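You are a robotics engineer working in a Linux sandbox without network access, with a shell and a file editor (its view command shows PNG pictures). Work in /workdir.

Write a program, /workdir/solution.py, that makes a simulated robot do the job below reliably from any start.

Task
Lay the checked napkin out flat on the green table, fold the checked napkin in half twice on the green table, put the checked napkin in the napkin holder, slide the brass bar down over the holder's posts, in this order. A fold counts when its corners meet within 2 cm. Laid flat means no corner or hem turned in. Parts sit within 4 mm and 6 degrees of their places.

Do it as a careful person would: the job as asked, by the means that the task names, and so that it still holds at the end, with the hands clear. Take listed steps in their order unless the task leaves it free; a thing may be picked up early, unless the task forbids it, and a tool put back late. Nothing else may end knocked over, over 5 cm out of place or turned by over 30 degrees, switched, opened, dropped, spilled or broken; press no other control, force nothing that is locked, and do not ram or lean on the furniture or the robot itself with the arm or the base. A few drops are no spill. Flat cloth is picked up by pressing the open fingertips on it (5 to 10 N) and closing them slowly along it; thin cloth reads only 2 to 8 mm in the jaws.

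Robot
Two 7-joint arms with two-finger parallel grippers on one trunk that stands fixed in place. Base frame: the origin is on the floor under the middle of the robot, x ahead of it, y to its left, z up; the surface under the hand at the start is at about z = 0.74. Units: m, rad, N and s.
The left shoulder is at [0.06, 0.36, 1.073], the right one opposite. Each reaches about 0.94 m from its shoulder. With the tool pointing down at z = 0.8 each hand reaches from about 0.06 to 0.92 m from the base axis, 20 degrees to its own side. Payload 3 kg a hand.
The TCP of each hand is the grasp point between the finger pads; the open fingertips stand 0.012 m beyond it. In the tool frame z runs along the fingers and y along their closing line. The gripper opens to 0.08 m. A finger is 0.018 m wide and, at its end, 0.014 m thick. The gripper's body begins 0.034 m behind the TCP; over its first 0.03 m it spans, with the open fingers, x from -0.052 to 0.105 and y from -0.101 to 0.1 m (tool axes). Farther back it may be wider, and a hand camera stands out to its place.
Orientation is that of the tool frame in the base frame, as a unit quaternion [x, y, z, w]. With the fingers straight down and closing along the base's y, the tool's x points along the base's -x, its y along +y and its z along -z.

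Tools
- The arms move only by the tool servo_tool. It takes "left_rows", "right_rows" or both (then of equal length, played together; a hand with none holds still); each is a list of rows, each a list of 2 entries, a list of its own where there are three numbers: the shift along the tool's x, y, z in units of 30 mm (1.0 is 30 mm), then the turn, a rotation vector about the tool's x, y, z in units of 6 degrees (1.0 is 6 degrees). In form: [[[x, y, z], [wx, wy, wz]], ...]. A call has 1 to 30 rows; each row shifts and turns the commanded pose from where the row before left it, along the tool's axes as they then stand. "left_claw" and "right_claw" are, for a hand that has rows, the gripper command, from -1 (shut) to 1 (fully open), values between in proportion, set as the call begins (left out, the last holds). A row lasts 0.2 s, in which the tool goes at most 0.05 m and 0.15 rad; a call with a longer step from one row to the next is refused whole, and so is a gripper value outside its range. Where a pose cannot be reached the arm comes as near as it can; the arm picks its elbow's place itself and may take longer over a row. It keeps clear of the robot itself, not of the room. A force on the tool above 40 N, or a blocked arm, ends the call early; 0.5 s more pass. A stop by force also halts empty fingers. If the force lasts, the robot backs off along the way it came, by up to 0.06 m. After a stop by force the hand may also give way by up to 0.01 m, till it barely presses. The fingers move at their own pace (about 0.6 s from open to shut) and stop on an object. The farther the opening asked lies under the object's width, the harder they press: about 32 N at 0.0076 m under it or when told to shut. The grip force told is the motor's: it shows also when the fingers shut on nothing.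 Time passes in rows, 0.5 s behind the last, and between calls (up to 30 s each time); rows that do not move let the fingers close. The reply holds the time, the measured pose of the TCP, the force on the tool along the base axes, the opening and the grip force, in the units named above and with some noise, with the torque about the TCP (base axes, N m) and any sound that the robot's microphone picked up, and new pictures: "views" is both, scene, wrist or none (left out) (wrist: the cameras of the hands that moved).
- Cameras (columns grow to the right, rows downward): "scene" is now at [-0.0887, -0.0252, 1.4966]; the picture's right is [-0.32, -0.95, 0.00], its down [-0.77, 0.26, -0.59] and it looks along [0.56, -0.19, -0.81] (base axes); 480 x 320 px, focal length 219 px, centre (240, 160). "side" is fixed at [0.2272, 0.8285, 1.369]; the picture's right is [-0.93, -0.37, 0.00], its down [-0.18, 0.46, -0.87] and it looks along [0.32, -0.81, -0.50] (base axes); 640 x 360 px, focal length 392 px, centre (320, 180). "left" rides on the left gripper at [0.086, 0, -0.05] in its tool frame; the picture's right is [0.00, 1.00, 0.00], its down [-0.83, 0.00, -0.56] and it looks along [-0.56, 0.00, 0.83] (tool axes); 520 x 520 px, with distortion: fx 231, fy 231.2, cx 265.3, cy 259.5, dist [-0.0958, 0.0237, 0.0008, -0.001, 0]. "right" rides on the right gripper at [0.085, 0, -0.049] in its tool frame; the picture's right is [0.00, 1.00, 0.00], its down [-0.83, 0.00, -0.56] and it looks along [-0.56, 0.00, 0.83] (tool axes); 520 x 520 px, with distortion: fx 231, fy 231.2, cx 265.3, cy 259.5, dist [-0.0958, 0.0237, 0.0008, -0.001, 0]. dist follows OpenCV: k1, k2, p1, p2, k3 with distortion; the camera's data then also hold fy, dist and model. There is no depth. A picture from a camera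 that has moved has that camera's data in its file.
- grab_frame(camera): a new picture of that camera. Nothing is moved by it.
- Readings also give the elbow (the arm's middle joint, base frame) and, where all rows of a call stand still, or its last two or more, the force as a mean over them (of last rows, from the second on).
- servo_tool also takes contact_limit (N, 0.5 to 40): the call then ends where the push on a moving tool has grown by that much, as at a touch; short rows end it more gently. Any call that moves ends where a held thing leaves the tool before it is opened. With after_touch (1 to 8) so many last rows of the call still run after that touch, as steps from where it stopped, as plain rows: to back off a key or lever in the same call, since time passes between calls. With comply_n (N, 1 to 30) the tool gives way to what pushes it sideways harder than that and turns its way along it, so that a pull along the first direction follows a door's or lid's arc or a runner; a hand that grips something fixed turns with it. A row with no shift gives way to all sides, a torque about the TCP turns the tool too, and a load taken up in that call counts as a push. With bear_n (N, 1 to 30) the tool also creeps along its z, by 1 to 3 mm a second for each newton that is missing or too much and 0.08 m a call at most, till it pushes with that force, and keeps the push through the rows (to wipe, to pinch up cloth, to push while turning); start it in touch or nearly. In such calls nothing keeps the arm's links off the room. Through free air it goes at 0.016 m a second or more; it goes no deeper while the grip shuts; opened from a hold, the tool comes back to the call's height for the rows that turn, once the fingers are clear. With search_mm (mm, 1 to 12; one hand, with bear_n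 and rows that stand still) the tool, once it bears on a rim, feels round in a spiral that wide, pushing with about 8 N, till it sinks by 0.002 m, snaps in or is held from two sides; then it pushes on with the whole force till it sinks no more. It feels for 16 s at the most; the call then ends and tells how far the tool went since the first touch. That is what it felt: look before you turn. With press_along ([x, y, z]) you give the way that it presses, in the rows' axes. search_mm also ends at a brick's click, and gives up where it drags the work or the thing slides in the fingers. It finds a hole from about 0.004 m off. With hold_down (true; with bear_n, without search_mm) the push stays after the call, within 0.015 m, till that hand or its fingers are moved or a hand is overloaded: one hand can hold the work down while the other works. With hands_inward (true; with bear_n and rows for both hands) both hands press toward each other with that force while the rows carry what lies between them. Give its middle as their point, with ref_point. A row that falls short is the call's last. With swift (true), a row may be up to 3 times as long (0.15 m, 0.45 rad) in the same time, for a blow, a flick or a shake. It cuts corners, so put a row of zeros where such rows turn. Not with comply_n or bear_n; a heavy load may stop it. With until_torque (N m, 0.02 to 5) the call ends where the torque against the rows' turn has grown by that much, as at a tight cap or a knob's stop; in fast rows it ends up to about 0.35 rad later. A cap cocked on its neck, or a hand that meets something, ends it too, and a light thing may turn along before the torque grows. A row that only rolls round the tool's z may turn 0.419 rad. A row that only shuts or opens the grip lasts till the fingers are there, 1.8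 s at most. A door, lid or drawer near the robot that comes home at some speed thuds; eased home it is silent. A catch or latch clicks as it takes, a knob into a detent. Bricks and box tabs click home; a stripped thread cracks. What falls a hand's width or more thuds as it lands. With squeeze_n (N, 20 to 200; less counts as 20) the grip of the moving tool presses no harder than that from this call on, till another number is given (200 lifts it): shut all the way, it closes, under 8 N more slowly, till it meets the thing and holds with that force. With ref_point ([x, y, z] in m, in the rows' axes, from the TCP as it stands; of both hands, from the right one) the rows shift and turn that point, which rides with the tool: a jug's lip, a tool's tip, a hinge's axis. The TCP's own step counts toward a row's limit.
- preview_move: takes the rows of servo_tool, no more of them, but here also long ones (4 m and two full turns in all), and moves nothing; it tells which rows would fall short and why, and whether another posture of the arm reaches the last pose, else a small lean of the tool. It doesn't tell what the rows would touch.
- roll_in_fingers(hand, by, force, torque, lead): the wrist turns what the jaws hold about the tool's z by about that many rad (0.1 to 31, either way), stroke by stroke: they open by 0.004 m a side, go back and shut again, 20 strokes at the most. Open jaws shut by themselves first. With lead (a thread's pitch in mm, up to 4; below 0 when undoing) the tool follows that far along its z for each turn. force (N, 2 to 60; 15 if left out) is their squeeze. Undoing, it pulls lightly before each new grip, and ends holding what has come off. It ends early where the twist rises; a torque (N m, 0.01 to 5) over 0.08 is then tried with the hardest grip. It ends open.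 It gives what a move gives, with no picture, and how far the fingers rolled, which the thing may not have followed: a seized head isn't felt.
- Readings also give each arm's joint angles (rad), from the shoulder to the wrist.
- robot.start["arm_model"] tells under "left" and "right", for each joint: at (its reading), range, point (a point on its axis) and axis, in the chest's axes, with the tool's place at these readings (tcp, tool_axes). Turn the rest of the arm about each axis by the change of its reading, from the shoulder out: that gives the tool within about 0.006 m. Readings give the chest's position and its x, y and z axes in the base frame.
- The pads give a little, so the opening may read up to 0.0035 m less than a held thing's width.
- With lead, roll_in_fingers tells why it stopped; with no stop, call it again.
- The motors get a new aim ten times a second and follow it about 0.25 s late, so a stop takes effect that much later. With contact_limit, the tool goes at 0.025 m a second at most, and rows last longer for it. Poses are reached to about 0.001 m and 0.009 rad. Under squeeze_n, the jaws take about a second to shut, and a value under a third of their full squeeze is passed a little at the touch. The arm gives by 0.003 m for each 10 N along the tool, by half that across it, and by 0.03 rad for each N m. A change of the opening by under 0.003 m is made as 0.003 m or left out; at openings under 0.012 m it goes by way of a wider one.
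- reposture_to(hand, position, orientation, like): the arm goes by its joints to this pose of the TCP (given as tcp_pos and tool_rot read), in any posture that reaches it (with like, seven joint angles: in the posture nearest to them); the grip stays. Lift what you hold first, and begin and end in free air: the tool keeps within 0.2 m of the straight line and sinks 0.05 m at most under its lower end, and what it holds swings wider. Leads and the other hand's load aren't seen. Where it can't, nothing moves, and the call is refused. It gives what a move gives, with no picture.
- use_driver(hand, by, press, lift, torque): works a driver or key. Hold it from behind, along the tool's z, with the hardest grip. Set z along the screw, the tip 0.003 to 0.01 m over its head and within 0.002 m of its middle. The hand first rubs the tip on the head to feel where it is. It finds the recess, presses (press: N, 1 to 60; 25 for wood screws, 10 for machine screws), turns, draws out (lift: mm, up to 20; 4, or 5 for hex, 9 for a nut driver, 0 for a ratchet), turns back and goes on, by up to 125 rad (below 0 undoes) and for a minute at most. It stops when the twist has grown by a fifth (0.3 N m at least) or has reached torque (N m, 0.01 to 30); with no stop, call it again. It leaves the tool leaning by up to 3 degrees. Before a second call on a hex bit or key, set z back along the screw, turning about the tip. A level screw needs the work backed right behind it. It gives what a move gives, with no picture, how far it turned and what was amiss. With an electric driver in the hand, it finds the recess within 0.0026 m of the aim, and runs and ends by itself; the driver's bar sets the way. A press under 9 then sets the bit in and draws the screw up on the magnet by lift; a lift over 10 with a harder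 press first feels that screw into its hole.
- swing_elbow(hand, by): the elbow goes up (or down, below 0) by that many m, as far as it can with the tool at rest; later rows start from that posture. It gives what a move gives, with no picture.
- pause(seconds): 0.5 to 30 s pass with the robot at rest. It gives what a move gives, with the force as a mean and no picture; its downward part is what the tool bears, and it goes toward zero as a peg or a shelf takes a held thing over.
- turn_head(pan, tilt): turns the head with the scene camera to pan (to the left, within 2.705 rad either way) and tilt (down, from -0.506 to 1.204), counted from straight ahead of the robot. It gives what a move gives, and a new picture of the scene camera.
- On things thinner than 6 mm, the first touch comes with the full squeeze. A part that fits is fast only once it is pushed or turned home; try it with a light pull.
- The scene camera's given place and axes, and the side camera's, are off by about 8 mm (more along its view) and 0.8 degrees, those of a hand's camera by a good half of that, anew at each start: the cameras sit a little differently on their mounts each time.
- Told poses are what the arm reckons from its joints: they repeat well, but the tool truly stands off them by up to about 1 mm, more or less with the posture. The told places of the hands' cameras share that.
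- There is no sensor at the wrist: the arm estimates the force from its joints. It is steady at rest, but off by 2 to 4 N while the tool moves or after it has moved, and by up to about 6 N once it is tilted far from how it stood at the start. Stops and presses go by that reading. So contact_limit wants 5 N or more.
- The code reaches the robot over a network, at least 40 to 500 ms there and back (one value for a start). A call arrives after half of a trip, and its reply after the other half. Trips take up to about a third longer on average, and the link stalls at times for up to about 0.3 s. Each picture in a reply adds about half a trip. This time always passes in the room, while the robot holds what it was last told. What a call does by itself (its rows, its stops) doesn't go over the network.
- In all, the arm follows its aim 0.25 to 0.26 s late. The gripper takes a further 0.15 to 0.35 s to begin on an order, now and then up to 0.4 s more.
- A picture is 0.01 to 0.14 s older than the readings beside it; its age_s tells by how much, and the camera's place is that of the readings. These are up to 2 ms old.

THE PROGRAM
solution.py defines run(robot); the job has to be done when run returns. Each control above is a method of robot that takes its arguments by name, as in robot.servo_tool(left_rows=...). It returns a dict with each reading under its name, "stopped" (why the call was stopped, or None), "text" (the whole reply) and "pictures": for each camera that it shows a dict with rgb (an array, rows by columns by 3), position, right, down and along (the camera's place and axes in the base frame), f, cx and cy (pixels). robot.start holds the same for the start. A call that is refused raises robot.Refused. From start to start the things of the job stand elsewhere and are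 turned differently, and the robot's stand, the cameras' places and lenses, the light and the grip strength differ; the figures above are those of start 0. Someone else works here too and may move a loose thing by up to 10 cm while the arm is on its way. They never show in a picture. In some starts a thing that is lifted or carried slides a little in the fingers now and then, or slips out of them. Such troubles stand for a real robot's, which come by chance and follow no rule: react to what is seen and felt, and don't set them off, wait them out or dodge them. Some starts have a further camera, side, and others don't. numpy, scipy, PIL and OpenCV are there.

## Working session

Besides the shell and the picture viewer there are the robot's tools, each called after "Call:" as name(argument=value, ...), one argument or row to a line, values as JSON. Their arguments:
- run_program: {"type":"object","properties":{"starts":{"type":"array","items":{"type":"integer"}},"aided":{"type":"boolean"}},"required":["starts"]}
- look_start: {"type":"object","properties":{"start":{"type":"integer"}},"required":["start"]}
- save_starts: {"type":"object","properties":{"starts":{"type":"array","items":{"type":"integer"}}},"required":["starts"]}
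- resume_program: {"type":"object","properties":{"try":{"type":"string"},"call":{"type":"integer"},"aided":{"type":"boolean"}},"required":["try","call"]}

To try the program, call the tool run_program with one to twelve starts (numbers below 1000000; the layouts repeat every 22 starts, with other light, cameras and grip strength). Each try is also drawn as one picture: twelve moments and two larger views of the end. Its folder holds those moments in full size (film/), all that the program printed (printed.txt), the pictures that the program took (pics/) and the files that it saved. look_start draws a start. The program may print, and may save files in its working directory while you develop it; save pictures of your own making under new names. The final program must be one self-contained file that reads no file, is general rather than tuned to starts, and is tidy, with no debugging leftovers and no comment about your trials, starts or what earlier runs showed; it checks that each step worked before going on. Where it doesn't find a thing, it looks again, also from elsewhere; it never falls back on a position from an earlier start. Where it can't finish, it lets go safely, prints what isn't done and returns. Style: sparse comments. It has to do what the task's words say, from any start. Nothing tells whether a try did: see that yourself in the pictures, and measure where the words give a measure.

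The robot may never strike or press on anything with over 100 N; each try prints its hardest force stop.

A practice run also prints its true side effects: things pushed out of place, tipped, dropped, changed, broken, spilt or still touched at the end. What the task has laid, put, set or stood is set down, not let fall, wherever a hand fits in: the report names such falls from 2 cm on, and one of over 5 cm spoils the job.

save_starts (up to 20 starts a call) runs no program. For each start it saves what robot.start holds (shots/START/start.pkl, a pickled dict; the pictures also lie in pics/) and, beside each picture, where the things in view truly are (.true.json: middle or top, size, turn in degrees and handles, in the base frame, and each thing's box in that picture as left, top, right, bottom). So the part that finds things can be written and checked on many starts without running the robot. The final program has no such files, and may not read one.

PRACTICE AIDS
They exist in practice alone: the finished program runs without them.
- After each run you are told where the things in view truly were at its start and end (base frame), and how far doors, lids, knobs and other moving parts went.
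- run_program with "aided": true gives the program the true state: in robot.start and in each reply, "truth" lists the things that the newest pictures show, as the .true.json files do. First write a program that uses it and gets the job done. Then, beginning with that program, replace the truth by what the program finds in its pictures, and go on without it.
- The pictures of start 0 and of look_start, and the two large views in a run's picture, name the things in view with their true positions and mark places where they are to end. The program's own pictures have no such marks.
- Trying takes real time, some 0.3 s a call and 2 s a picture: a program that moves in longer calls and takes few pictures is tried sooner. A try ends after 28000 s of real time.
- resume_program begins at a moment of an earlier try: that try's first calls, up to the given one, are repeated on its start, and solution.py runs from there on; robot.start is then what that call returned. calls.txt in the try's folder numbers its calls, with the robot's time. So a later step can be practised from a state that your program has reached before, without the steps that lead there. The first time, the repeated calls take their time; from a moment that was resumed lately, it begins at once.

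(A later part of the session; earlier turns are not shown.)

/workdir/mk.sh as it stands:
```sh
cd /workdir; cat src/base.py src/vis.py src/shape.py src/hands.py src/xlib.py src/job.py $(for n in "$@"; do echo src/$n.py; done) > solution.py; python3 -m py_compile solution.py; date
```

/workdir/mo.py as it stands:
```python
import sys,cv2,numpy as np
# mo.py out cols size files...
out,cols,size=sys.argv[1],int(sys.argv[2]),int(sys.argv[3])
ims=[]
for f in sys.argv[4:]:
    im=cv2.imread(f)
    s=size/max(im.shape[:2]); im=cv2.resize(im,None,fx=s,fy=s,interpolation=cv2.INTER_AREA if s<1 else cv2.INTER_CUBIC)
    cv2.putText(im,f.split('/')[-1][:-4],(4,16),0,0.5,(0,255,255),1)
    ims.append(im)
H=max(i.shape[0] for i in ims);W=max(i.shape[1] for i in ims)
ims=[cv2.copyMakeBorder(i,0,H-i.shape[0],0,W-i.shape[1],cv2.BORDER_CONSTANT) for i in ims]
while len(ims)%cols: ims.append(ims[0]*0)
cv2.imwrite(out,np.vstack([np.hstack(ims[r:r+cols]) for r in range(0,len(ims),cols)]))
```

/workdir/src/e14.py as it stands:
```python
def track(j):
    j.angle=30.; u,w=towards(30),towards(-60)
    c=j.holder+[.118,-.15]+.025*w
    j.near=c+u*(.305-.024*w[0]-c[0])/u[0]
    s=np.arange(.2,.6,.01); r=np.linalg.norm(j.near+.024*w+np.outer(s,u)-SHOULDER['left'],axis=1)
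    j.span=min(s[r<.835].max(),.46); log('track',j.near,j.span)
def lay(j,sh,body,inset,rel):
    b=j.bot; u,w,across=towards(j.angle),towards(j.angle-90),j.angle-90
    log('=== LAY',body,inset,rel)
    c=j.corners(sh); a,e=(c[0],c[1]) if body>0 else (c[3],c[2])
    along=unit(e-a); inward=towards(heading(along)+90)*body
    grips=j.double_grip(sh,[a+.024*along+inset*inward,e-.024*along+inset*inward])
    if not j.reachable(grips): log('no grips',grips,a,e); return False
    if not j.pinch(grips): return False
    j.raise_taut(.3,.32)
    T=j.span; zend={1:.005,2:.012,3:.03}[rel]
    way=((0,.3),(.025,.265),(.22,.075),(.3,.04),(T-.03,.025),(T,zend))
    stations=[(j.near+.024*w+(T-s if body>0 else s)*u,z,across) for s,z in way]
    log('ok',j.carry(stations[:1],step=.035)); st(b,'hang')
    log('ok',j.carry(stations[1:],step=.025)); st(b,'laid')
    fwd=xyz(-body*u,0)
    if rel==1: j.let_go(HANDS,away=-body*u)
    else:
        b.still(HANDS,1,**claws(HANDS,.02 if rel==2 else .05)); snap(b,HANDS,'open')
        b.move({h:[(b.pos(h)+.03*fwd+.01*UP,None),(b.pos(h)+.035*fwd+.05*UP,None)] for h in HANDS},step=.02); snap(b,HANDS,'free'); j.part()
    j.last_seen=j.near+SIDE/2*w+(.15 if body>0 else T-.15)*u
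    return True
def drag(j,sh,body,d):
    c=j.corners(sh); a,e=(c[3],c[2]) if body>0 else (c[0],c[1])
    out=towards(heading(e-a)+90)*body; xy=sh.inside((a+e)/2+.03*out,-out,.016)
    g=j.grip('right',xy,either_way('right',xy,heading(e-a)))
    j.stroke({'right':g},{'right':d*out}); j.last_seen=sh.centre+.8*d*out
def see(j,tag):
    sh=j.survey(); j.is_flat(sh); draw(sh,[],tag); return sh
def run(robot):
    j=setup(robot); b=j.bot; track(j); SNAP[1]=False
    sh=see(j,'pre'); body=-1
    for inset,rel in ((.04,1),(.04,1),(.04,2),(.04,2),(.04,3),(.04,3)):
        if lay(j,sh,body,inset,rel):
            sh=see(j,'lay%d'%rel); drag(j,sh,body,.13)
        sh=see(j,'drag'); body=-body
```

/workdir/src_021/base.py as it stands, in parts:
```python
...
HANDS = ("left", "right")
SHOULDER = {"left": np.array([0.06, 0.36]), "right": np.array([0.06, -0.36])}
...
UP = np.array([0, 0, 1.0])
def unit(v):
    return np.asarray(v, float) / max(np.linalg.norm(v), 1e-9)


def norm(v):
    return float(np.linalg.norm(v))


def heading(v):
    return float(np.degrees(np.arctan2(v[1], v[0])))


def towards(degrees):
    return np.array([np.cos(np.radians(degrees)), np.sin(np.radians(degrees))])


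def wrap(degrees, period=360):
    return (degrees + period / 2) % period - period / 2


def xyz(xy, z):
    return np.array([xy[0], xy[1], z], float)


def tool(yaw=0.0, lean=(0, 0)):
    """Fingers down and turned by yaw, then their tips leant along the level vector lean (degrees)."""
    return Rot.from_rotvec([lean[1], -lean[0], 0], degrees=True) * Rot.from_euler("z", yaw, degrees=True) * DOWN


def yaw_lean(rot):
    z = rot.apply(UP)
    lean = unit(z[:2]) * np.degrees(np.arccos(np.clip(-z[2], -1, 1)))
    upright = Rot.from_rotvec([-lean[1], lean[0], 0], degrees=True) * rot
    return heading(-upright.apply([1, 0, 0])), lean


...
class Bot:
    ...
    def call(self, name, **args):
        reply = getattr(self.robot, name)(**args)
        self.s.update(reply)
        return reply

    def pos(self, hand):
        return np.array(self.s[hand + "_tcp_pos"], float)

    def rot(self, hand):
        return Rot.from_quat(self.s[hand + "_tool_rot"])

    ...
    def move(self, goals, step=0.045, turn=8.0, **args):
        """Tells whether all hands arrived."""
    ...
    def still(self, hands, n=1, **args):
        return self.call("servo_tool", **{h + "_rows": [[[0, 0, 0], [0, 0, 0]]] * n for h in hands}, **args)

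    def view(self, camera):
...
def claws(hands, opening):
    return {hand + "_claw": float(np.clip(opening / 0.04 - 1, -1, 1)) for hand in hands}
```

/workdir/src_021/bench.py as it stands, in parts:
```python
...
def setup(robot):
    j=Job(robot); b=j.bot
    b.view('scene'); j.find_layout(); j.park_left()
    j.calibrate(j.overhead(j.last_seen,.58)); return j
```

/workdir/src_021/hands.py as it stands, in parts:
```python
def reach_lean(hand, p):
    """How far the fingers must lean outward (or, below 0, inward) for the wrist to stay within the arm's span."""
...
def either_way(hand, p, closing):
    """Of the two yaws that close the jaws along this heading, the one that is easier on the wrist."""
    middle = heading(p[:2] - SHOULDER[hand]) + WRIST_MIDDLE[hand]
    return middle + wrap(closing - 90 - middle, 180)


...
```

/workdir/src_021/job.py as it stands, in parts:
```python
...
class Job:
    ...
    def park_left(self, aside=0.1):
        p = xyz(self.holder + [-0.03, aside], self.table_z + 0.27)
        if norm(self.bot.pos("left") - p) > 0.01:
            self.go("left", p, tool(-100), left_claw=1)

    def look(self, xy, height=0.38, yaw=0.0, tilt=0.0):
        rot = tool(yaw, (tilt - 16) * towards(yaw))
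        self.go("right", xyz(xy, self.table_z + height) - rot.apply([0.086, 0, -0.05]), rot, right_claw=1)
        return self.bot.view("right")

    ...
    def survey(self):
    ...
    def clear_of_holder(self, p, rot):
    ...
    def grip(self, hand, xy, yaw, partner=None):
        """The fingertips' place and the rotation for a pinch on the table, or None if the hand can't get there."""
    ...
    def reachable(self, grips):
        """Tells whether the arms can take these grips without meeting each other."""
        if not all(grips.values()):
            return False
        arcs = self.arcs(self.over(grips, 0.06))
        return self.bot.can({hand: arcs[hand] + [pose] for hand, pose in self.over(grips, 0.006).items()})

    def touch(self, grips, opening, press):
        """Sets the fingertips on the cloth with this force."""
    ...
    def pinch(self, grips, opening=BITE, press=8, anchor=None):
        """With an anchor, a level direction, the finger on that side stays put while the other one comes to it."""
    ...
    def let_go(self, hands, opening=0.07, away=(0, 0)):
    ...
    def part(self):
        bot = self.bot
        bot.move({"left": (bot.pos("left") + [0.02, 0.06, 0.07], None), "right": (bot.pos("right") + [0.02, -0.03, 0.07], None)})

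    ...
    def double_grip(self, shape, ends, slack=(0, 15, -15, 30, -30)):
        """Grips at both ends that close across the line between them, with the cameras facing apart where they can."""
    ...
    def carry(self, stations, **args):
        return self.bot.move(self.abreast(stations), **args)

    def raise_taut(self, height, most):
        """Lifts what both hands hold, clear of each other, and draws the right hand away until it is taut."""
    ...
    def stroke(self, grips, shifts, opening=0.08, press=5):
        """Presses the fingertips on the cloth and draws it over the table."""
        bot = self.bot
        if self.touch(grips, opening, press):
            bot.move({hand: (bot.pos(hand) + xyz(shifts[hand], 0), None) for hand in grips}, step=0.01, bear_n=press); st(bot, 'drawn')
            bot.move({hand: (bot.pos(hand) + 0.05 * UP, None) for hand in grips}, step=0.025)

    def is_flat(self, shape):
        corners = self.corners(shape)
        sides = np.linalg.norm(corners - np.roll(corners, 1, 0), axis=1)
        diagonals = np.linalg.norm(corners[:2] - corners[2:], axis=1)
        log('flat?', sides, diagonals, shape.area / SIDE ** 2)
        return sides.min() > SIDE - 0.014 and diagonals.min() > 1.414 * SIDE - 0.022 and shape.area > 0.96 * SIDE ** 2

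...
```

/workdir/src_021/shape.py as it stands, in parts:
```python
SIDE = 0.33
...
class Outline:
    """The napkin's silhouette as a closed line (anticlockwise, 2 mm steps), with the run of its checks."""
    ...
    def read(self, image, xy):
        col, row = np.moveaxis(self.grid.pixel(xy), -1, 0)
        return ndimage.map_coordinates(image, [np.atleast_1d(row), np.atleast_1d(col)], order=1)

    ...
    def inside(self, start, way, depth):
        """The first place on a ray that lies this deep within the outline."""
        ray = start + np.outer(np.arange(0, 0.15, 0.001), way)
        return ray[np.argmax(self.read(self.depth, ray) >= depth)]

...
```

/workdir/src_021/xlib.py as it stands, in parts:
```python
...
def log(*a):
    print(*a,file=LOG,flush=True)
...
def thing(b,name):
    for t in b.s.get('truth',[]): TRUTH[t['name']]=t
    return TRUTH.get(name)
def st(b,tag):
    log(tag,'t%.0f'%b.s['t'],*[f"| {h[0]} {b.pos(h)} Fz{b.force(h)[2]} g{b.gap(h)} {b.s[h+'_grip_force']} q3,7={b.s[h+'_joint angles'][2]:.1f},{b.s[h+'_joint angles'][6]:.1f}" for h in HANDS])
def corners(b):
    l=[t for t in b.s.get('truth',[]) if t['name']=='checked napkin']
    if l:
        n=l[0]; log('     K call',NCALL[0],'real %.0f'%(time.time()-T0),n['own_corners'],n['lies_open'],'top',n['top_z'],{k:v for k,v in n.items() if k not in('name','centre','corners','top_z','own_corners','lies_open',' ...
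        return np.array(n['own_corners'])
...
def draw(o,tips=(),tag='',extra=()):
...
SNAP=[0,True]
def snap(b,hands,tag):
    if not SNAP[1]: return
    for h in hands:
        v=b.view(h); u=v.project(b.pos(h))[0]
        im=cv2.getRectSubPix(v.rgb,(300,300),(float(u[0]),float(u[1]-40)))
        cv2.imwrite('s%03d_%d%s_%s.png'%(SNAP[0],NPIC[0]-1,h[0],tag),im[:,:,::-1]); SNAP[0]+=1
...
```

```bash
cd /workdir; grep -v "^bear\|^shut\|^lift\|^up \|^taut\|span\|as much" runs/024_start2/log.txt | cut -c1-200; python3 mo.py v/a.png 5 370 runs/024_start2/d0*.png runs/024_start2/d1*.png
```

```text
CAL 0.9909907 [-0.001  0.004 -0.   ]
track [ 0.293 -0.353] 0.46
     K call 7 real 10 [[0.66, -0.244, 0.741], [0.333, -0.303, 0.741], [0.431, -0.624, 0.741], [0.727, -0.574, 0.745]] 0.98 top 0.755 
flat? [0.325 0.33  0.313 0.33 ] [0.47  0.447] 0.9960330578512396
=== LAY -1 0.04 1
no grips {'left': None, 'right': (array([ 0.679, -0.556]), Rotation.from_matrix(array([[ 0.189, -0.981, -0.047],
                            [-0.952, -0.195,  0.237],
                            [-0.242, -0.   , -0.97 ]])))} [ 0.659 -0.249] [ 0.723 -0.572]
     K call 9 real 11 [[0.66, -0.244, 0.741], [0.333, -0.303, 0.741], [0.431, -0.624, 0.741], [0.727, -0.574, 0.745]] 0.98 top 0.755 
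flat? [0.325 0.33  0.312 0.332] [0.471 0.447] 0.9961776859504131
=== LAY 1 0.04 1
ok True
hang t308 | l [ 0.702 -0.139  1.055] Fz2.2 g0.0024 9.8 q3,7=0.1,-0.4 | r [ 0.842 -0.385  1.053] Fz1.3 g0.0024 8.3 q3,7=0.1,-2.1
ok True
laid t313 | l [ 0.302 -0.372  0.76 ] Fz4.3 g0.0024 10.2 q3,7=-0.0,0.3 | r [ 0.446 -0.62   0.761] Fz1.8 g0.0024 8.4 q3,7=0.0,-2.9
     K call 27 real 73 [[0.53, -0.23, 0.741], [0.303, -0.35, 0.741], [0.45, -0.642, 0.741], [0.674, -0.535, 0.746]] 0.8 top 0.769 
flat? [0.281 0.321 0.259 0.332] [0.425 0.423] 0.8229338842975206
drawn t338 | l [0.412 0.08  1.011] Fz2.3 g0.0794 0.0 q3,7=0.6,-1.2 | r [ 0.712 -0.333  0.754] Fz6.1 g0.0801 0.0 q3,7=0.1,-0.3
     K call 35 real 90 [[0.644, -0.178, 0.741], [0.35, -0.329, 0.741], [0.499, -0.616, 0.741], [0.793, -0.48, 0.746]] 0.98 top 0.749 
flat? [0.325 0.317 0.321 0.33 ] [0.462 0.453] 0.9959710743801653
=== LAY -1 0.04 2
ok True
hang t369 | l [ 0.304 -0.371  1.053] Fz1.1 g0.0024 5.0 q3,7=0.7,-2.4 | r [ 0.448 -0.618  1.054] Fz0.6 g0.0021 42.9 q3,7=0.2,-2.8
ok True
laid t376 | l [ 0.699 -0.144  0.768] Fz3.5 g0.0024 5.1 q3,7=0.5,-2.9 | r [ 0.841 -0.388  0.764] Fz1.4 g0.0021 43.0 q3,7=0.2,-2.0
   !! 51 servo_tool 381.4 right hand out of reach, approached as far as the arm can: row 3 (row 3: the arm is stretched; short by 0.027 m and 0.0 rad)
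REPOSTURE left True
     K call 55 real 160 [[0.682, -0.15, 0.744], [0.464, -0.249, 0.741], [0.631, -0.536, 0.741], [0.874, -0.382, 0.741]] 0.84 top 0.768 
flat? [0.278 0.326 0.28  0.343] [0.437 0.433] 0.8775413223140496
drawn t403 | l [0.412 0.08  1.01 ] Fz2.2 g0.0801 0.0 q3,7=-0.0,-1.1 | r [ 0.443 -0.449  0.754] Fz5.9 g0.0801 0.1 q3,7=-0.0,-0.8
     K call 62 real 173 [[0.64, -0.152, 0.741], [0.356, -0.31, 0.741], [0.521, -0.599, 0.741], [0.798, -0.438, 0.751]] 0.98 top 0.751 
flat? [0.322 0.326 0.318 0.324] [0.458 0.454] 1.001198347107438
=== LAY 1 0.04 2
ok True
hang t434 | l [ 0.702 -0.14   1.054] Fz1.4 g0.0024 9.7 q3,7=0.1,-0.5 | r [ 0.842 -0.385  1.054] Fz0.1 g0.0028 8.7 q3,7=0.2,-2.1
ok True
laid t440 | l [ 0.304 -0.37   0.765] Fz2.3 g0.0024 9.8 q3,7=-0.0,0.3 | r [ 0.447 -0.619  0.764] Fz1.7 g0.0028 8.0 q3,7=0.1,-2.8
REPOSTURE left True
     K call 82 real 235 [[0.513, -0.223, 0.741], [0.299, -0.354, 0.743], [0.398, -0.64, 0.744], [0.668, -0.518, 0.751]] 0.85 top 0.773 
flat? [0.275 0.323 0.282 0.333] [0.42 0.44] 0.8777685950413223
drawn t467 | l [0.412 0.08  1.01 ] Fz1.4 g0.0801 0.1 q3,7=-0.0,-1.1 | r [ 0.699 -0.316  0.754] Fz6.1 g0.0801 0.1 q3,7=0.2,-0.3
     K call 89 real 248 [[0.625, -0.166, 0.741], [0.342, -0.332, 0.741], [0.496, -0.612, 0.741], [0.778, -0.461, 0.752]] 0.98 top 0.752 
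flat? [0.323 0.316 0.318 0.332] [0.454 0.457] 0.9970041322314048
=== LAY -1 0.04 3
ok True
hang t497 | l [ 0.302 -0.371  1.055] Fz3.3 g0.0024 5.2 q3,7=0.3,-2.5 | r [ 0.449 -0.62   1.054] Fz2.2 g0.0024 5.9 q3,7=0.3,-2.8
ok True
laid t504 | l [ 0.7   -0.14   0.784] Fz2.1 g0.0024 5.4 q3,7=0.3,-3.0 | r [ 0.843 -0.391  0.783] Fz1.3 g0.0024 6.4 q3,7=0.2,-2.0
   !! 103 servo_tool 508.7 right hand out of reach, approached as far as the arm can: row 3 (row 3: the arm is stretched; short by 0.027 m and 0.0 rad)
     K call 106 real 307 [[0.692, -0.117, 0.741], [0.473, -0.257, 0.741], [0.644, -0.536, 0.741], [0.85, -0.406, 0.741]] 0.85 top 0.757 
flat? [0.285 0.321 0.28  0.333] [0.429 0.435] 0.8738842975206611
drawn t529 | l [0.412 0.08  1.01 ] Fz1.4 g0.0801 0.1 q3,7=0.2,-1.1 | r [ 0.457 -0.455  0.754] Fz6.2 g0.0794 0.1 q3,7=-0.0,-0.8
     K call 113 real 321 [[0.591, -0.186, 0.741], [0.367, -0.32, 0.741], [0.538, -0.601, 0.741], [0.782, -0.441, 0.741]] 0.91 top 0.756 
flat? [0.286 0.324 0.303 0.324] [0.439 0.437] 0.933285123966942
=== LAY 1 0.04 3
ok True
hang t560 | l [ 0.701 -0.141  1.054] Fz2.3 g0.0028 5.5 q3,7=0.2,-0.4 | r [ 0.84  -0.385  1.053] Fz0.5 g0.0024 43.2 q3,7=0.2,-2.1
ok True
laid t566 | l [ 0.305 -0.37   0.785] Fz2.8 g0.0028 5.5 q3,7=0.1,0.3 | r [ 0.447 -0.617  0.784] Fz2.3 g0.0024 43.2 q3,7=0.2,-2.8
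REPOSTURE left True
     K call 132 real 384 [[0.462, -0.257, 0.741], [0.269, -0.376, 0.741], [0.414, -0.642, 0.749], [0.652, -0.521, 0.741]] 0.8 top 0.779 
flat? [0.257 0.319 0.277 0.331] [0.426 0.416] 0.8467768595041322
drawn t596 | l [0.412 0.08  1.01 ] Fz1.0 g0.0801 0.1 q3,7=-0.0,-1.1 | r [ 0.681 -0.307  0.754] Fz5.0 g0.0798 0.0 q3,7=0.2,-0.3
     K call 139 real 398 [[0.566, -0.201, 0.741], [0.341, -0.326, 0.741], [0.509, -0.603, 0.741], [0.731, -0.458, 0.741]] 0.9 top 0.761 
flat? [0.282 0.319 0.285 0.333] [0.433 0.43 ] 0.9240702479338843
```

View /workdir/v/a.png

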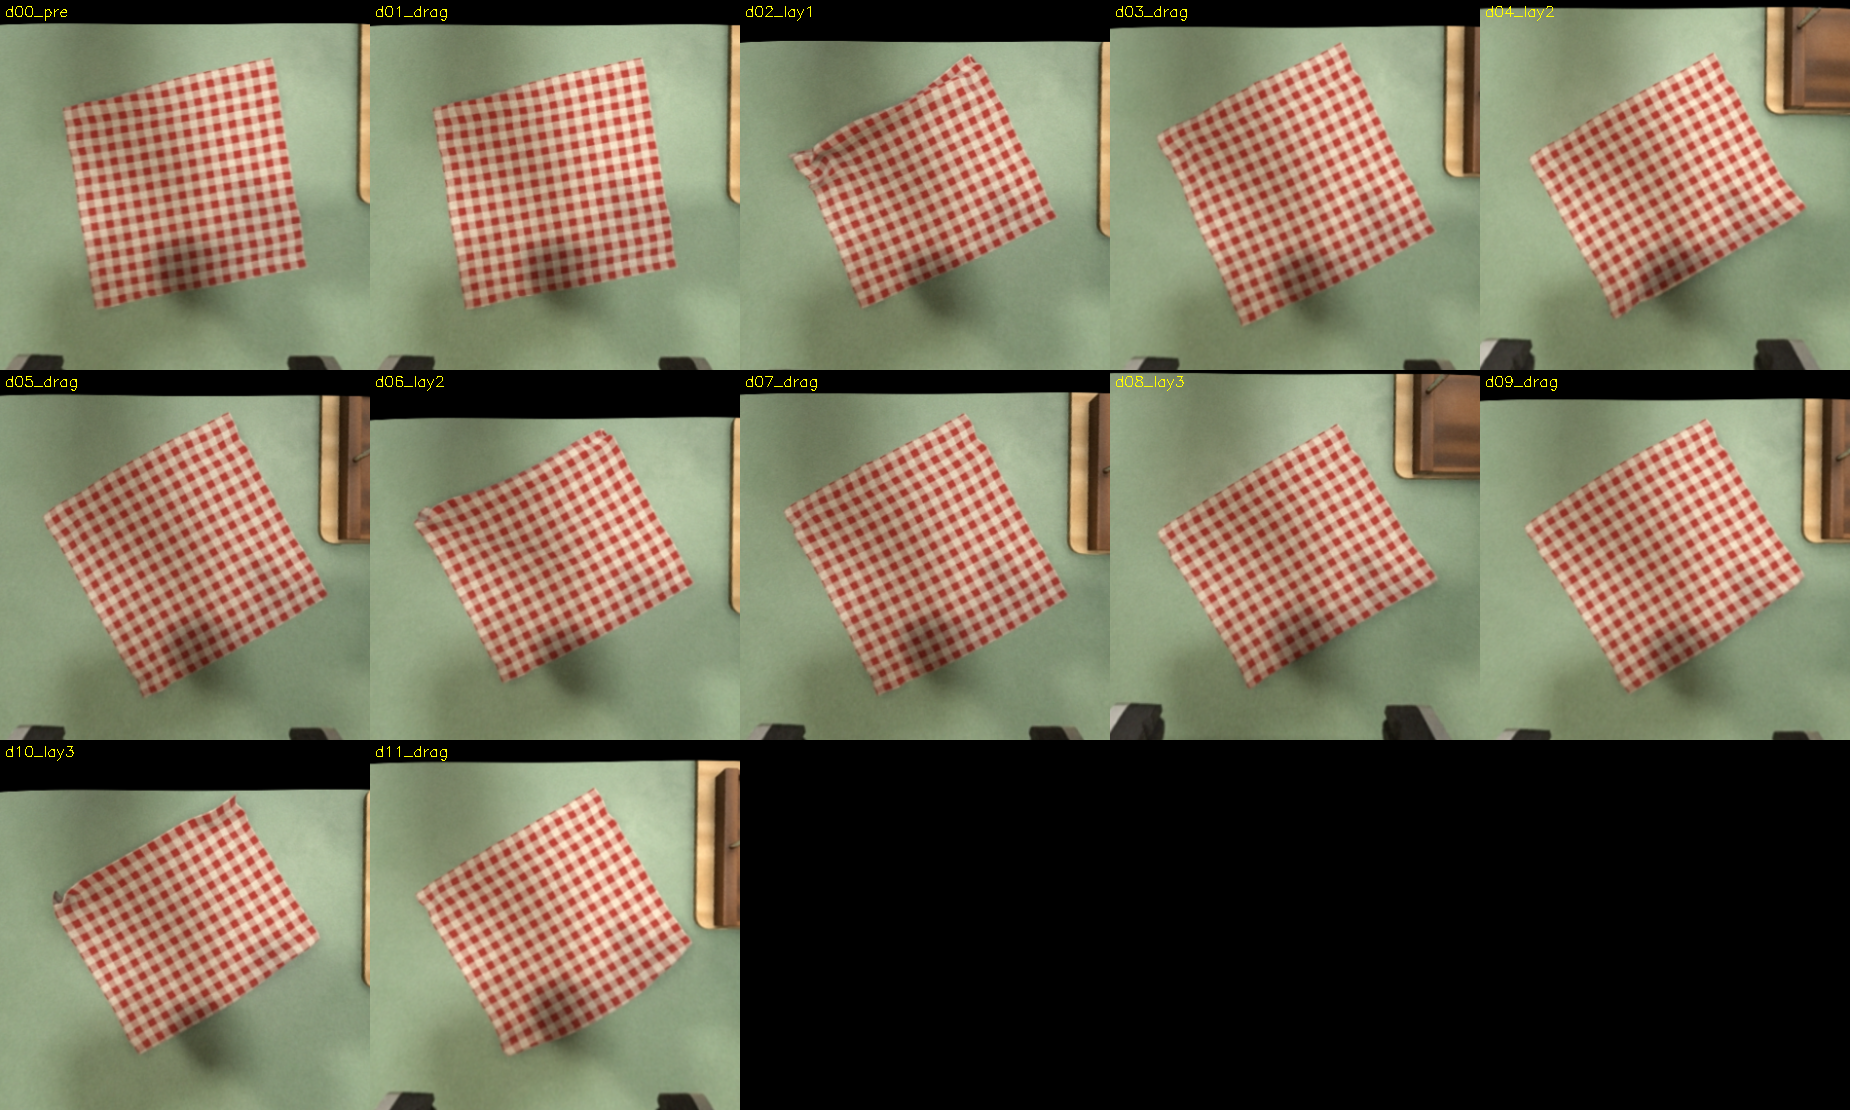

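```bash
cd /workdir && grep -n grab_frame runs/024_start2/calls.txt | tail -8; python3 - <<'E'
s=open('src/e14.py').read()
s=s[:s.index('def run(')]
s=s.replace("    j.raise_taut(.3,.32)\n","    j.raise_taut(.36,.32)\n    for amp in SHAKES:\n        K(b); shake(j,amp)\n    K(b)\n")
s+='''
SHAKES=[.03,.06,.1]
def K(b):
    v=b.view('scene'); corners(b)
def shake(j,amp):
    b=j.bot; u=xyz(towards(j.angle),0)
    rows={h+'_rows':b.rows(h,[(b.pos(h)+s*amp*u,b.rot(h)) for s in (.5,-.5,.5,-.5,.5,-.5,0,0,0,0)],3) for h in HANDS}
    b.call('servo_tool',swift=True,**rows); st(b,'shook %.2f'%amp); b.still(HANDS,5)
def run(robot):
    j=setup(robot); b=j.bot; track(j); SNAP[1]=False
    sh=see(j,'pre')
    if lay(j,sh,1,.04,1):
        sh=see(j,'lay'); drag(j,sh,1,.13)
    sh=see(j,'drag')
'''
open('src/e15.py','w').write(s)
E
sh mk.sh bench e15
```

```text
180:180 393.6 s grab_frame
187:187 407.4 s grab_frame
208:208 457.4 s grab_frame
215:215 470.9 s grab_frame
233:233 519.2 s grab_frame
240:240 533.4 s grab_frame
260:260 586.5 s grab_frame
267:267 600.1 s grab_frame
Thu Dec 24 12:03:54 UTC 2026
```

Call:
resume_program(
  try="024_start2",
  call=240,
  aided=true,
)

```text
start 2: the program ran to its end; ended at 626 s after 42 calls; force stops 0; side effects: none; picture: runs/025_start2/film.png
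truly, at the start (base frame, m): checked napkin middle [0.547, -0.731, 0.76], its own corners [[0.65, -0.701, 0.741], [0.567, -0.777, 0.741], [0.573, -0.781, 0.778], [0.492, -0.62, 0.741]], 26% lying open; green table top [0.596, -0.3, 0.74], turned -90.0 degrees; napkin holder top [0.442, -0.02, 0.756], turned -90.0 degrees; brass bar middle [0.277, -0.02, 0.757], turned -90.0 degrees; napkin holder middle [0.442, -0.02, 0.784], turned -90.0 degrees; slim maple board middle [0.405, -0.02, 0.745], turned -90.0 degrees
truly, at the end (base frame, m): checked napkin middle [0.56, -0.377, 0.742], its own corners [[0.548, -0.199, 0.741], [0.342, -0.342, 0.75], [0.525, -0.602, 0.743], [0.732, -0.442, 0.742]], 90% lying open; green table top [0.596, -0.3, 0.74], turned -90.0 degrees; napkin holder top [0.442, -0.02, 0.756], turned -90.0 degrees; brass bar middle [0.277, -0.02, 0.757], turned -90.0 degrees; napkin holder middle [0.442, -0.02, 0.784], turned -90.0 degrees; slim maple board middle [0.405, -0.02, 0.745], turned -90.0 degrees
```

```bash
cd /workdir; grep -v "^bear\|^shut\|^lift\|^up \|^taut\|span\|as much" runs/025_start2/log.txt | cut -c1-200; python3 mo.py v/a.png 4 420 runs/025_start2/d0*.png $(ls runs/025_start2/pics/*scene.png | tail -4)
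```

```text
CAL 0.9911216 [-0.001  0.005 -0.   ]
track [ 0.293 -0.353] 0.46
     K call 7 real 374 [[0.591, -0.186, 0.741], [0.367, -0.32, 0.741], [0.538, -0.601, 0.741], [0.782, -0.441, 0.741]] 0.91 top 0.756 
flat? [0.287 0.326 0.3   0.324] [0.439 0.437] 0.9345867768595041
=== LAY 1 0.04 1
     K call 17 real 409 [[0.453, -0.228, 0.842], [0.452, -0.247, 1.079], [0.606, -0.531, 1.108], [0.6, -0.521, 0.837]] 0.09 top 1.117 
shook 0.03 t575 | l [ 0.465 -0.251  1.114] Fz2.5 g0.0024 5.0 q3,7=0.3,-0.0 | r [ 0.609 -0.505  1.114] Fz2.3 g0.0024 7.9 q3,7=0.2,-2.4
     K call 20 real 418 [[0.451, -0.229, 0.842], [0.451, -0.247, 1.079], [0.606, -0.531, 1.108], [0.602, -0.52, 0.837]] 0.09 top 1.117 
shook 0.06 t580 | l [ 0.465 -0.251  1.114] Fz2.4 g0.0024 5.6 q3,7=0.3,0.0 | r [ 0.61  -0.505  1.114] Fz0.3 g0.0024 7.1 q3,7=0.2,-2.4
     K call 23 real 427 [[0.452, -0.228, 0.841], [0.452, -0.246, 1.079], [0.607, -0.531, 1.108], [0.603, -0.521, 0.836]] 0.09 top 1.117 
shook 0.10 t585 | l [ 0.465 -0.251  1.114] Fz2.3 g0.0024 5.8 q3,7=0.3,0.0 | r [ 0.609 -0.505  1.114] Fz0.7 g0.0024 7.8 q3,7=0.2,-2.4
     K call 26 real 437 [[0.454, -0.227, 0.841], [0.451, -0.247, 1.08], [0.607, -0.531, 1.107], [0.605, -0.522, 0.835]] 0.09 top 1.117 
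ok True
hang t590 | l [ 0.702 -0.141  1.054] Fz2.7 g0.0024 5.7 q3,7=0.3,-0.4 | r [ 0.844 -0.393  1.053] Fz0.7 g0.0024 8.1 q3,7=0.2,-2.1
ok True
laid t597 | l [ 0.303 -0.372  0.76 ] Fz4.0 g0.0024 5.4 q3,7=0.1,0.4 | r [ 0.451 -0.624  0.757] Fz0.8 g0.0024 8.4 q3,7=0.2,-2.8
     K call 34 real 470 [[0.448, -0.259, 0.741], [0.296, -0.388, 0.741], [0.438, -0.65, 0.741], [0.656, -0.511, 0.741]] 0.76 top 0.767 
flat? [0.219 0.32  0.266 0.332] [0.402 0.409] 0.7884710743801652
drawn t621 | l [0.411 0.081 1.009] Fz2.4 g0.0801 0.1 q3,7=0.6,-1.2 | r [ 0.673 -0.297  0.754] Fz4.7 g0.0798 0.0 q3,7=0.2,-0.3
     K call 41 real 487 [[0.548, -0.199, 0.741], [0.342, -0.342, 0.75], [0.525, -0.602, 0.743], [0.732, -0.442, 0.742]] 0.9 top 0.761 
flat? [0.29  0.318 0.283 0.359] [0.43  0.455] 0.9325619834710743
```

View /workdir/v/a.png

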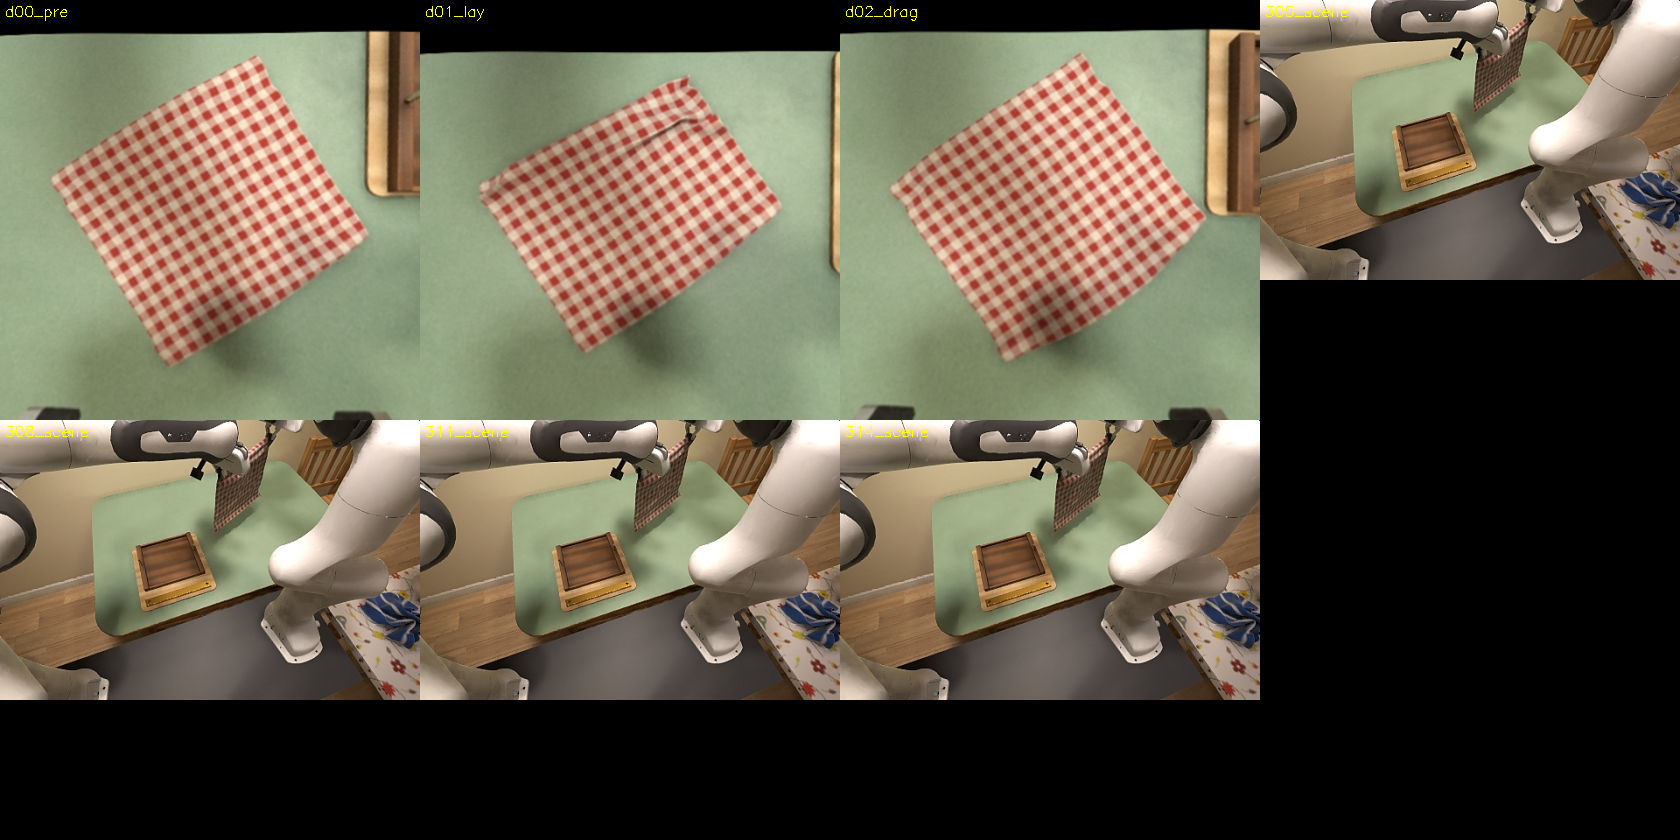

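```bash
cd /workdir && cat > src/e16.py <<'E'
def track(j):
    j.angle=30.; u,w=towards(30),towards(-60)
    c=j.holder+[.118,-.15]+.025*w
    j.near=c+u*(.305-.024*w[0]-c[0])/u[0]
    s=np.arange(.2,.6,.01); r=np.linalg.norm(j.near+.024*w+np.outer(s,u)-SHOULDER['left'],axis=1)
    j.span=min(s[r<.835].max(),.44); log('track',j.near,j.span)
def lay(j,sh,body,flip=1,inset=.04):
    b=j.bot; u,w,across=towards(j.angle),towards(j.angle-90),j.angle-90
    log('=== LAY',body,flip)
    c=j.corners(sh); a,e=(c[0],c[1]) if body>0 else (c[3],c[2])
    along=unit(e-a); inward=towards(heading(along)+90)*body
    grips=j.double_grip(sh,[a+.024*along+inset*inward,e-.024*along+inset*inward])
    if not j.reachable(grips): log('no grips',grips,a,e); return False
    if not j.pinch(grips): return False
    j.raise_taut(.3,.32); body*=flip
    T=j.span
    way=((0,.3),(.025,.265),(.22,.075),(.3,.04),(T-.03,.025),(T,.008))
    stations=[(j.near+.024*w+(T-s if body>0 else s)*u,z,across) for s,z in way]
    log('ok',j.carry(stations[:1],step=.035)); st(b,'hang')
    log('ok',j.carry(stations[1:],step=.025)); st(b,'laid')
    j.let_go(HANDS,away=-body*u)
    j.last_seen=j.near+SIDE/2*w+(.15 if body>0 else T-.15)*u
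    return True
def drag(j,sh,body,d):
    c=j.corners(sh); a,e=(c[3],c[2]) if body>0 else (c[0],c[1])
    out=towards(heading(e-a)+90)*body; xy=sh.inside((a+e)/2+.03*out,-out,.016)
    g=j.grip('right',xy,either_way('right',xy,heading(e-a)))
    j.stroke({'right':g},{'right':d*out}); j.last_seen=sh.centre+.8*d*out
def see(j,tag):
    sh=j.survey(); j.is_flat(sh); draw(sh,[],tag); gaps(j.bot); return sh
def gaps(b):
    k=np.array(thing(b,'checked napkin')['own_corners'])[:,:2]
    log('   GAPS',{(i,m):((k[i]-k[m])@np.array([towards(30),towards(-60)]).T*1000).round().tolist() for i in range(4) for m in range(i) if norm(k[i]-k[m])<.1})
def pair(j,ends,lean):
    chord=heading(ends[1]-ends[0]); g={}
    for h,xy,yaw,s in zip(HANDS,ends,(chord,chord+180),(1,-1)):
        l=max(lean,(reach_lean(h,xyz(xy,.752)) or 0) if s>0 else 0)
        if not j.clear_of_holder(xyz(xy,.752),tool(yaw,s*l*towards(chord))): log('HOLDER',h,xy,l)
        g[h]=(xy,tool(yaw,s*l*towards(chord)))
    return g
def release(j,fwd,opening=.02):
    b=j.bot; fwd=xyz(fwd,0); snap(b,HANDS,'down')
    b.still(HANDS,1,**claws(HANDS,opening))
    b.move({h:[(b.pos(h)+.035*fwd+.003*UP,None),(b.pos(h)+.04*fwd+.05*UP,None)] for h in HANDS},step=.02); snap(b,HANDS,'free'); j.part()
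def fold(j,grips,press,opening):
    b=j.bot; u,w,across=towards(j.angle),towards(j.angle-90),j.angle-90
    log('=== FOLD',j.reachable(grips))
    if not j.pinch(grips,opening,press): return False
    top=j.near+.04*w+.40*u
    chord=heading(b.pos('right')-b.pos('left'))
    j.carry([(grips['left'][0],.17,chord),(top,.17,across)],step=.03); st(b,'hang'); snap(b,HANDS,'hang'); gaps(b)
    j.carry([(top-s*u,z,across) for s,z in ((.025,.135),(.11,.05),(.16,.022),(.2,.01))],step=.02); st(b,'laid')
    release(j,-u)
    j.last_seen=top-.14*u+.4*(grips['right'][0]-grips['left'][0])
    return True
def turn_strip(j,sh):
    b=j.bot; u,w=towards(j.angle),towards(j.angle-90)
    c=j.corners(sh); along=unit(c[1]-c[0]); inward=towards(heading(along)+90)
    xy=sh.inside((c[0]+c[1])/2-.03*inward,inward,.012)
    yaw=heading(inward); rot=tool(yaw+(180 if 0 else 0))
    goal=j.near+.27*u+(.012+.02)*w; spin=wrap(j.angle-90-yaw)
    rot=tool(yaw+180 if abs(wrap(yaw+spin/2+180-40))<abs(wrap(yaw+spin/2-40)) else yaw)
    j.park_left(.3)
    j.touch({'right':(xy,rot)},.08,10); st(b,'press'); snap(b,['right'],'press')
    z=b.pos('right')[2]
    b.move({'right':(xyz(goal,z),tool(yaw_lean(rot)[0]+spin))},step=.01,turn=5,bear_n=10); st(b,'turned'); snap(b,['right'],'turned')
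    b.move({'right':(b.pos('right')+.05*UP,None)},step=.025)
    j.last_seen=goal+.08*w
def stow(j,sh):
    b=j.bot; c=j.corners(sh); along=unit(c[1]-c[0]); inward=towards(heading(along)+90)
    ends=[sh.inside(p-.03*inward,inward,0)+.016*inward for p in (c[0]+.014*along,c[1]-.018*along)]
    grips=pair(j,ends,17); log('=== STOW',j.reachable(grips),ends)
    if not j.pinch(grips,.05,12,anchor=inward): return
    half=norm(ends[1]-ends[0])/2
    at=lambda x,z:(j.holder+[x,half],z+.016,-90)
    j.carry([(ends[0],.27,heading(along)),at(.06,.254)],step=.03); st(b,'over'); snap(b,HANDS,'over'); gaps(b)
    j.carry([at(.085,.16),at(.07,.13),at(-.01,.06),at(-.06,.038)],step=.02); st(b,'laid')
    b.still(HANDS,1,**claws(HANDS,.025)); snap(b,HANDS,'open')
    b.move({h:(b.pos(h)+.07*UP,None) for h in HANDS},step=.02); j.part(); j.park_left(.4)
    v=j.look(j.holder,.3,yaw=0); corners(b); gaps(b); draw(Outline(v,j.holder,.76),[],'in')
def folds(j,sh):
    SNAP[1]=True
    c=j.corners(sh); l,r=(c[0]+c[3])/2,(c[1]+c[2])/2; along=unit(r-l)
    k=np.array(thing(j.bot,'checked napkin')['own_corners'])[:,:2]; log('mid',l,r,(k+np.roll(k,1,0))/2)
    if not fold(j,j.double_grip(None,[l+.02*along,r-.02*along],slack=(0,)),8,.06): return
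    sh=see(j,'fold1'); turn_strip(j,sh); sh=see(j,'turned')
    c=j.corners(sh); l,r=(c[0]+c[3])/2,(c[1]+c[2])/2; along=unit(r-l)
    ends=[sh.inside(l-.03*along,along,.012),sh.inside(r+.03*along,-along,.018)]
    if not fold(j,pair(j,ends,17),17,.06): return
    sh=see(j,'fold2'); stow(j,sh)
E
cat > src/e17.py <<'E'
def run(robot):
    j=setup(robot); b=j.bot; track(j); SNAP[1]=False
    sh=see(j,'pre')
    lay(j,sh,1,-1); sh=see(j,'flip')
    lay(j,sh,1); sh=see(j,'lay'); drag(j,sh,1,.13); sh=see(j,'drag')
    folds(j,sh)
E
sh mk.sh bench e16 e17
```

```text
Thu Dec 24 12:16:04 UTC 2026
```

Call:
resume_program(
  try="024_start2",
  call=240,
  aided=true,
)

```text
start 2: the program ran to its end; ended at 752 s after 122 calls; force stops 0; side effects: none; picture: runs/026_start2/film.png
truly, at the start (base frame, m): checked napkin middle [0.547, -0.731, 0.76], its own corners [[0.65, -0.701, 0.741], [0.567, -0.777, 0.741], [0.573, -0.781, 0.778], [0.492, -0.62, 0.741]], 26% lying open; green table top [0.596, -0.3, 0.74], turned -90.0 degrees; napkin holder top [0.442, -0.02, 0.756], turned -90.0 degrees; brass bar middle [0.277, -0.02, 0.757], turned -90.0 degrees; napkin holder middle [0.442, -0.02, 0.784], turned -90.0 degrees; slim maple board middle [0.405, -0.02, 0.745], turned -90.0 degrees
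truly, at the end (base frame, m): checked napkin middle [0.573, -0.308, 0.749], its own corners [[0.625, -0.287, 0.74], [0.678, -0.398, 0.741], [0.676, -0.364, 0.741], [0.608, -0.192, 0.741]], 33% lying open; green table top [0.596, -0.3, 0.74], turned -90.0 degrees; napkin holder top [0.445, -0.022, 0.756], turned -89.0 degrees; brass bar middle [0.279, -0.022, 0.757], turned -90.0 degrees; napkin holder middle [0.445, -0.022, 0.784], turned -89.0 degrees; slim maple board middle [0.407, -0.021, 0.745], turned -90.0 degrees
```

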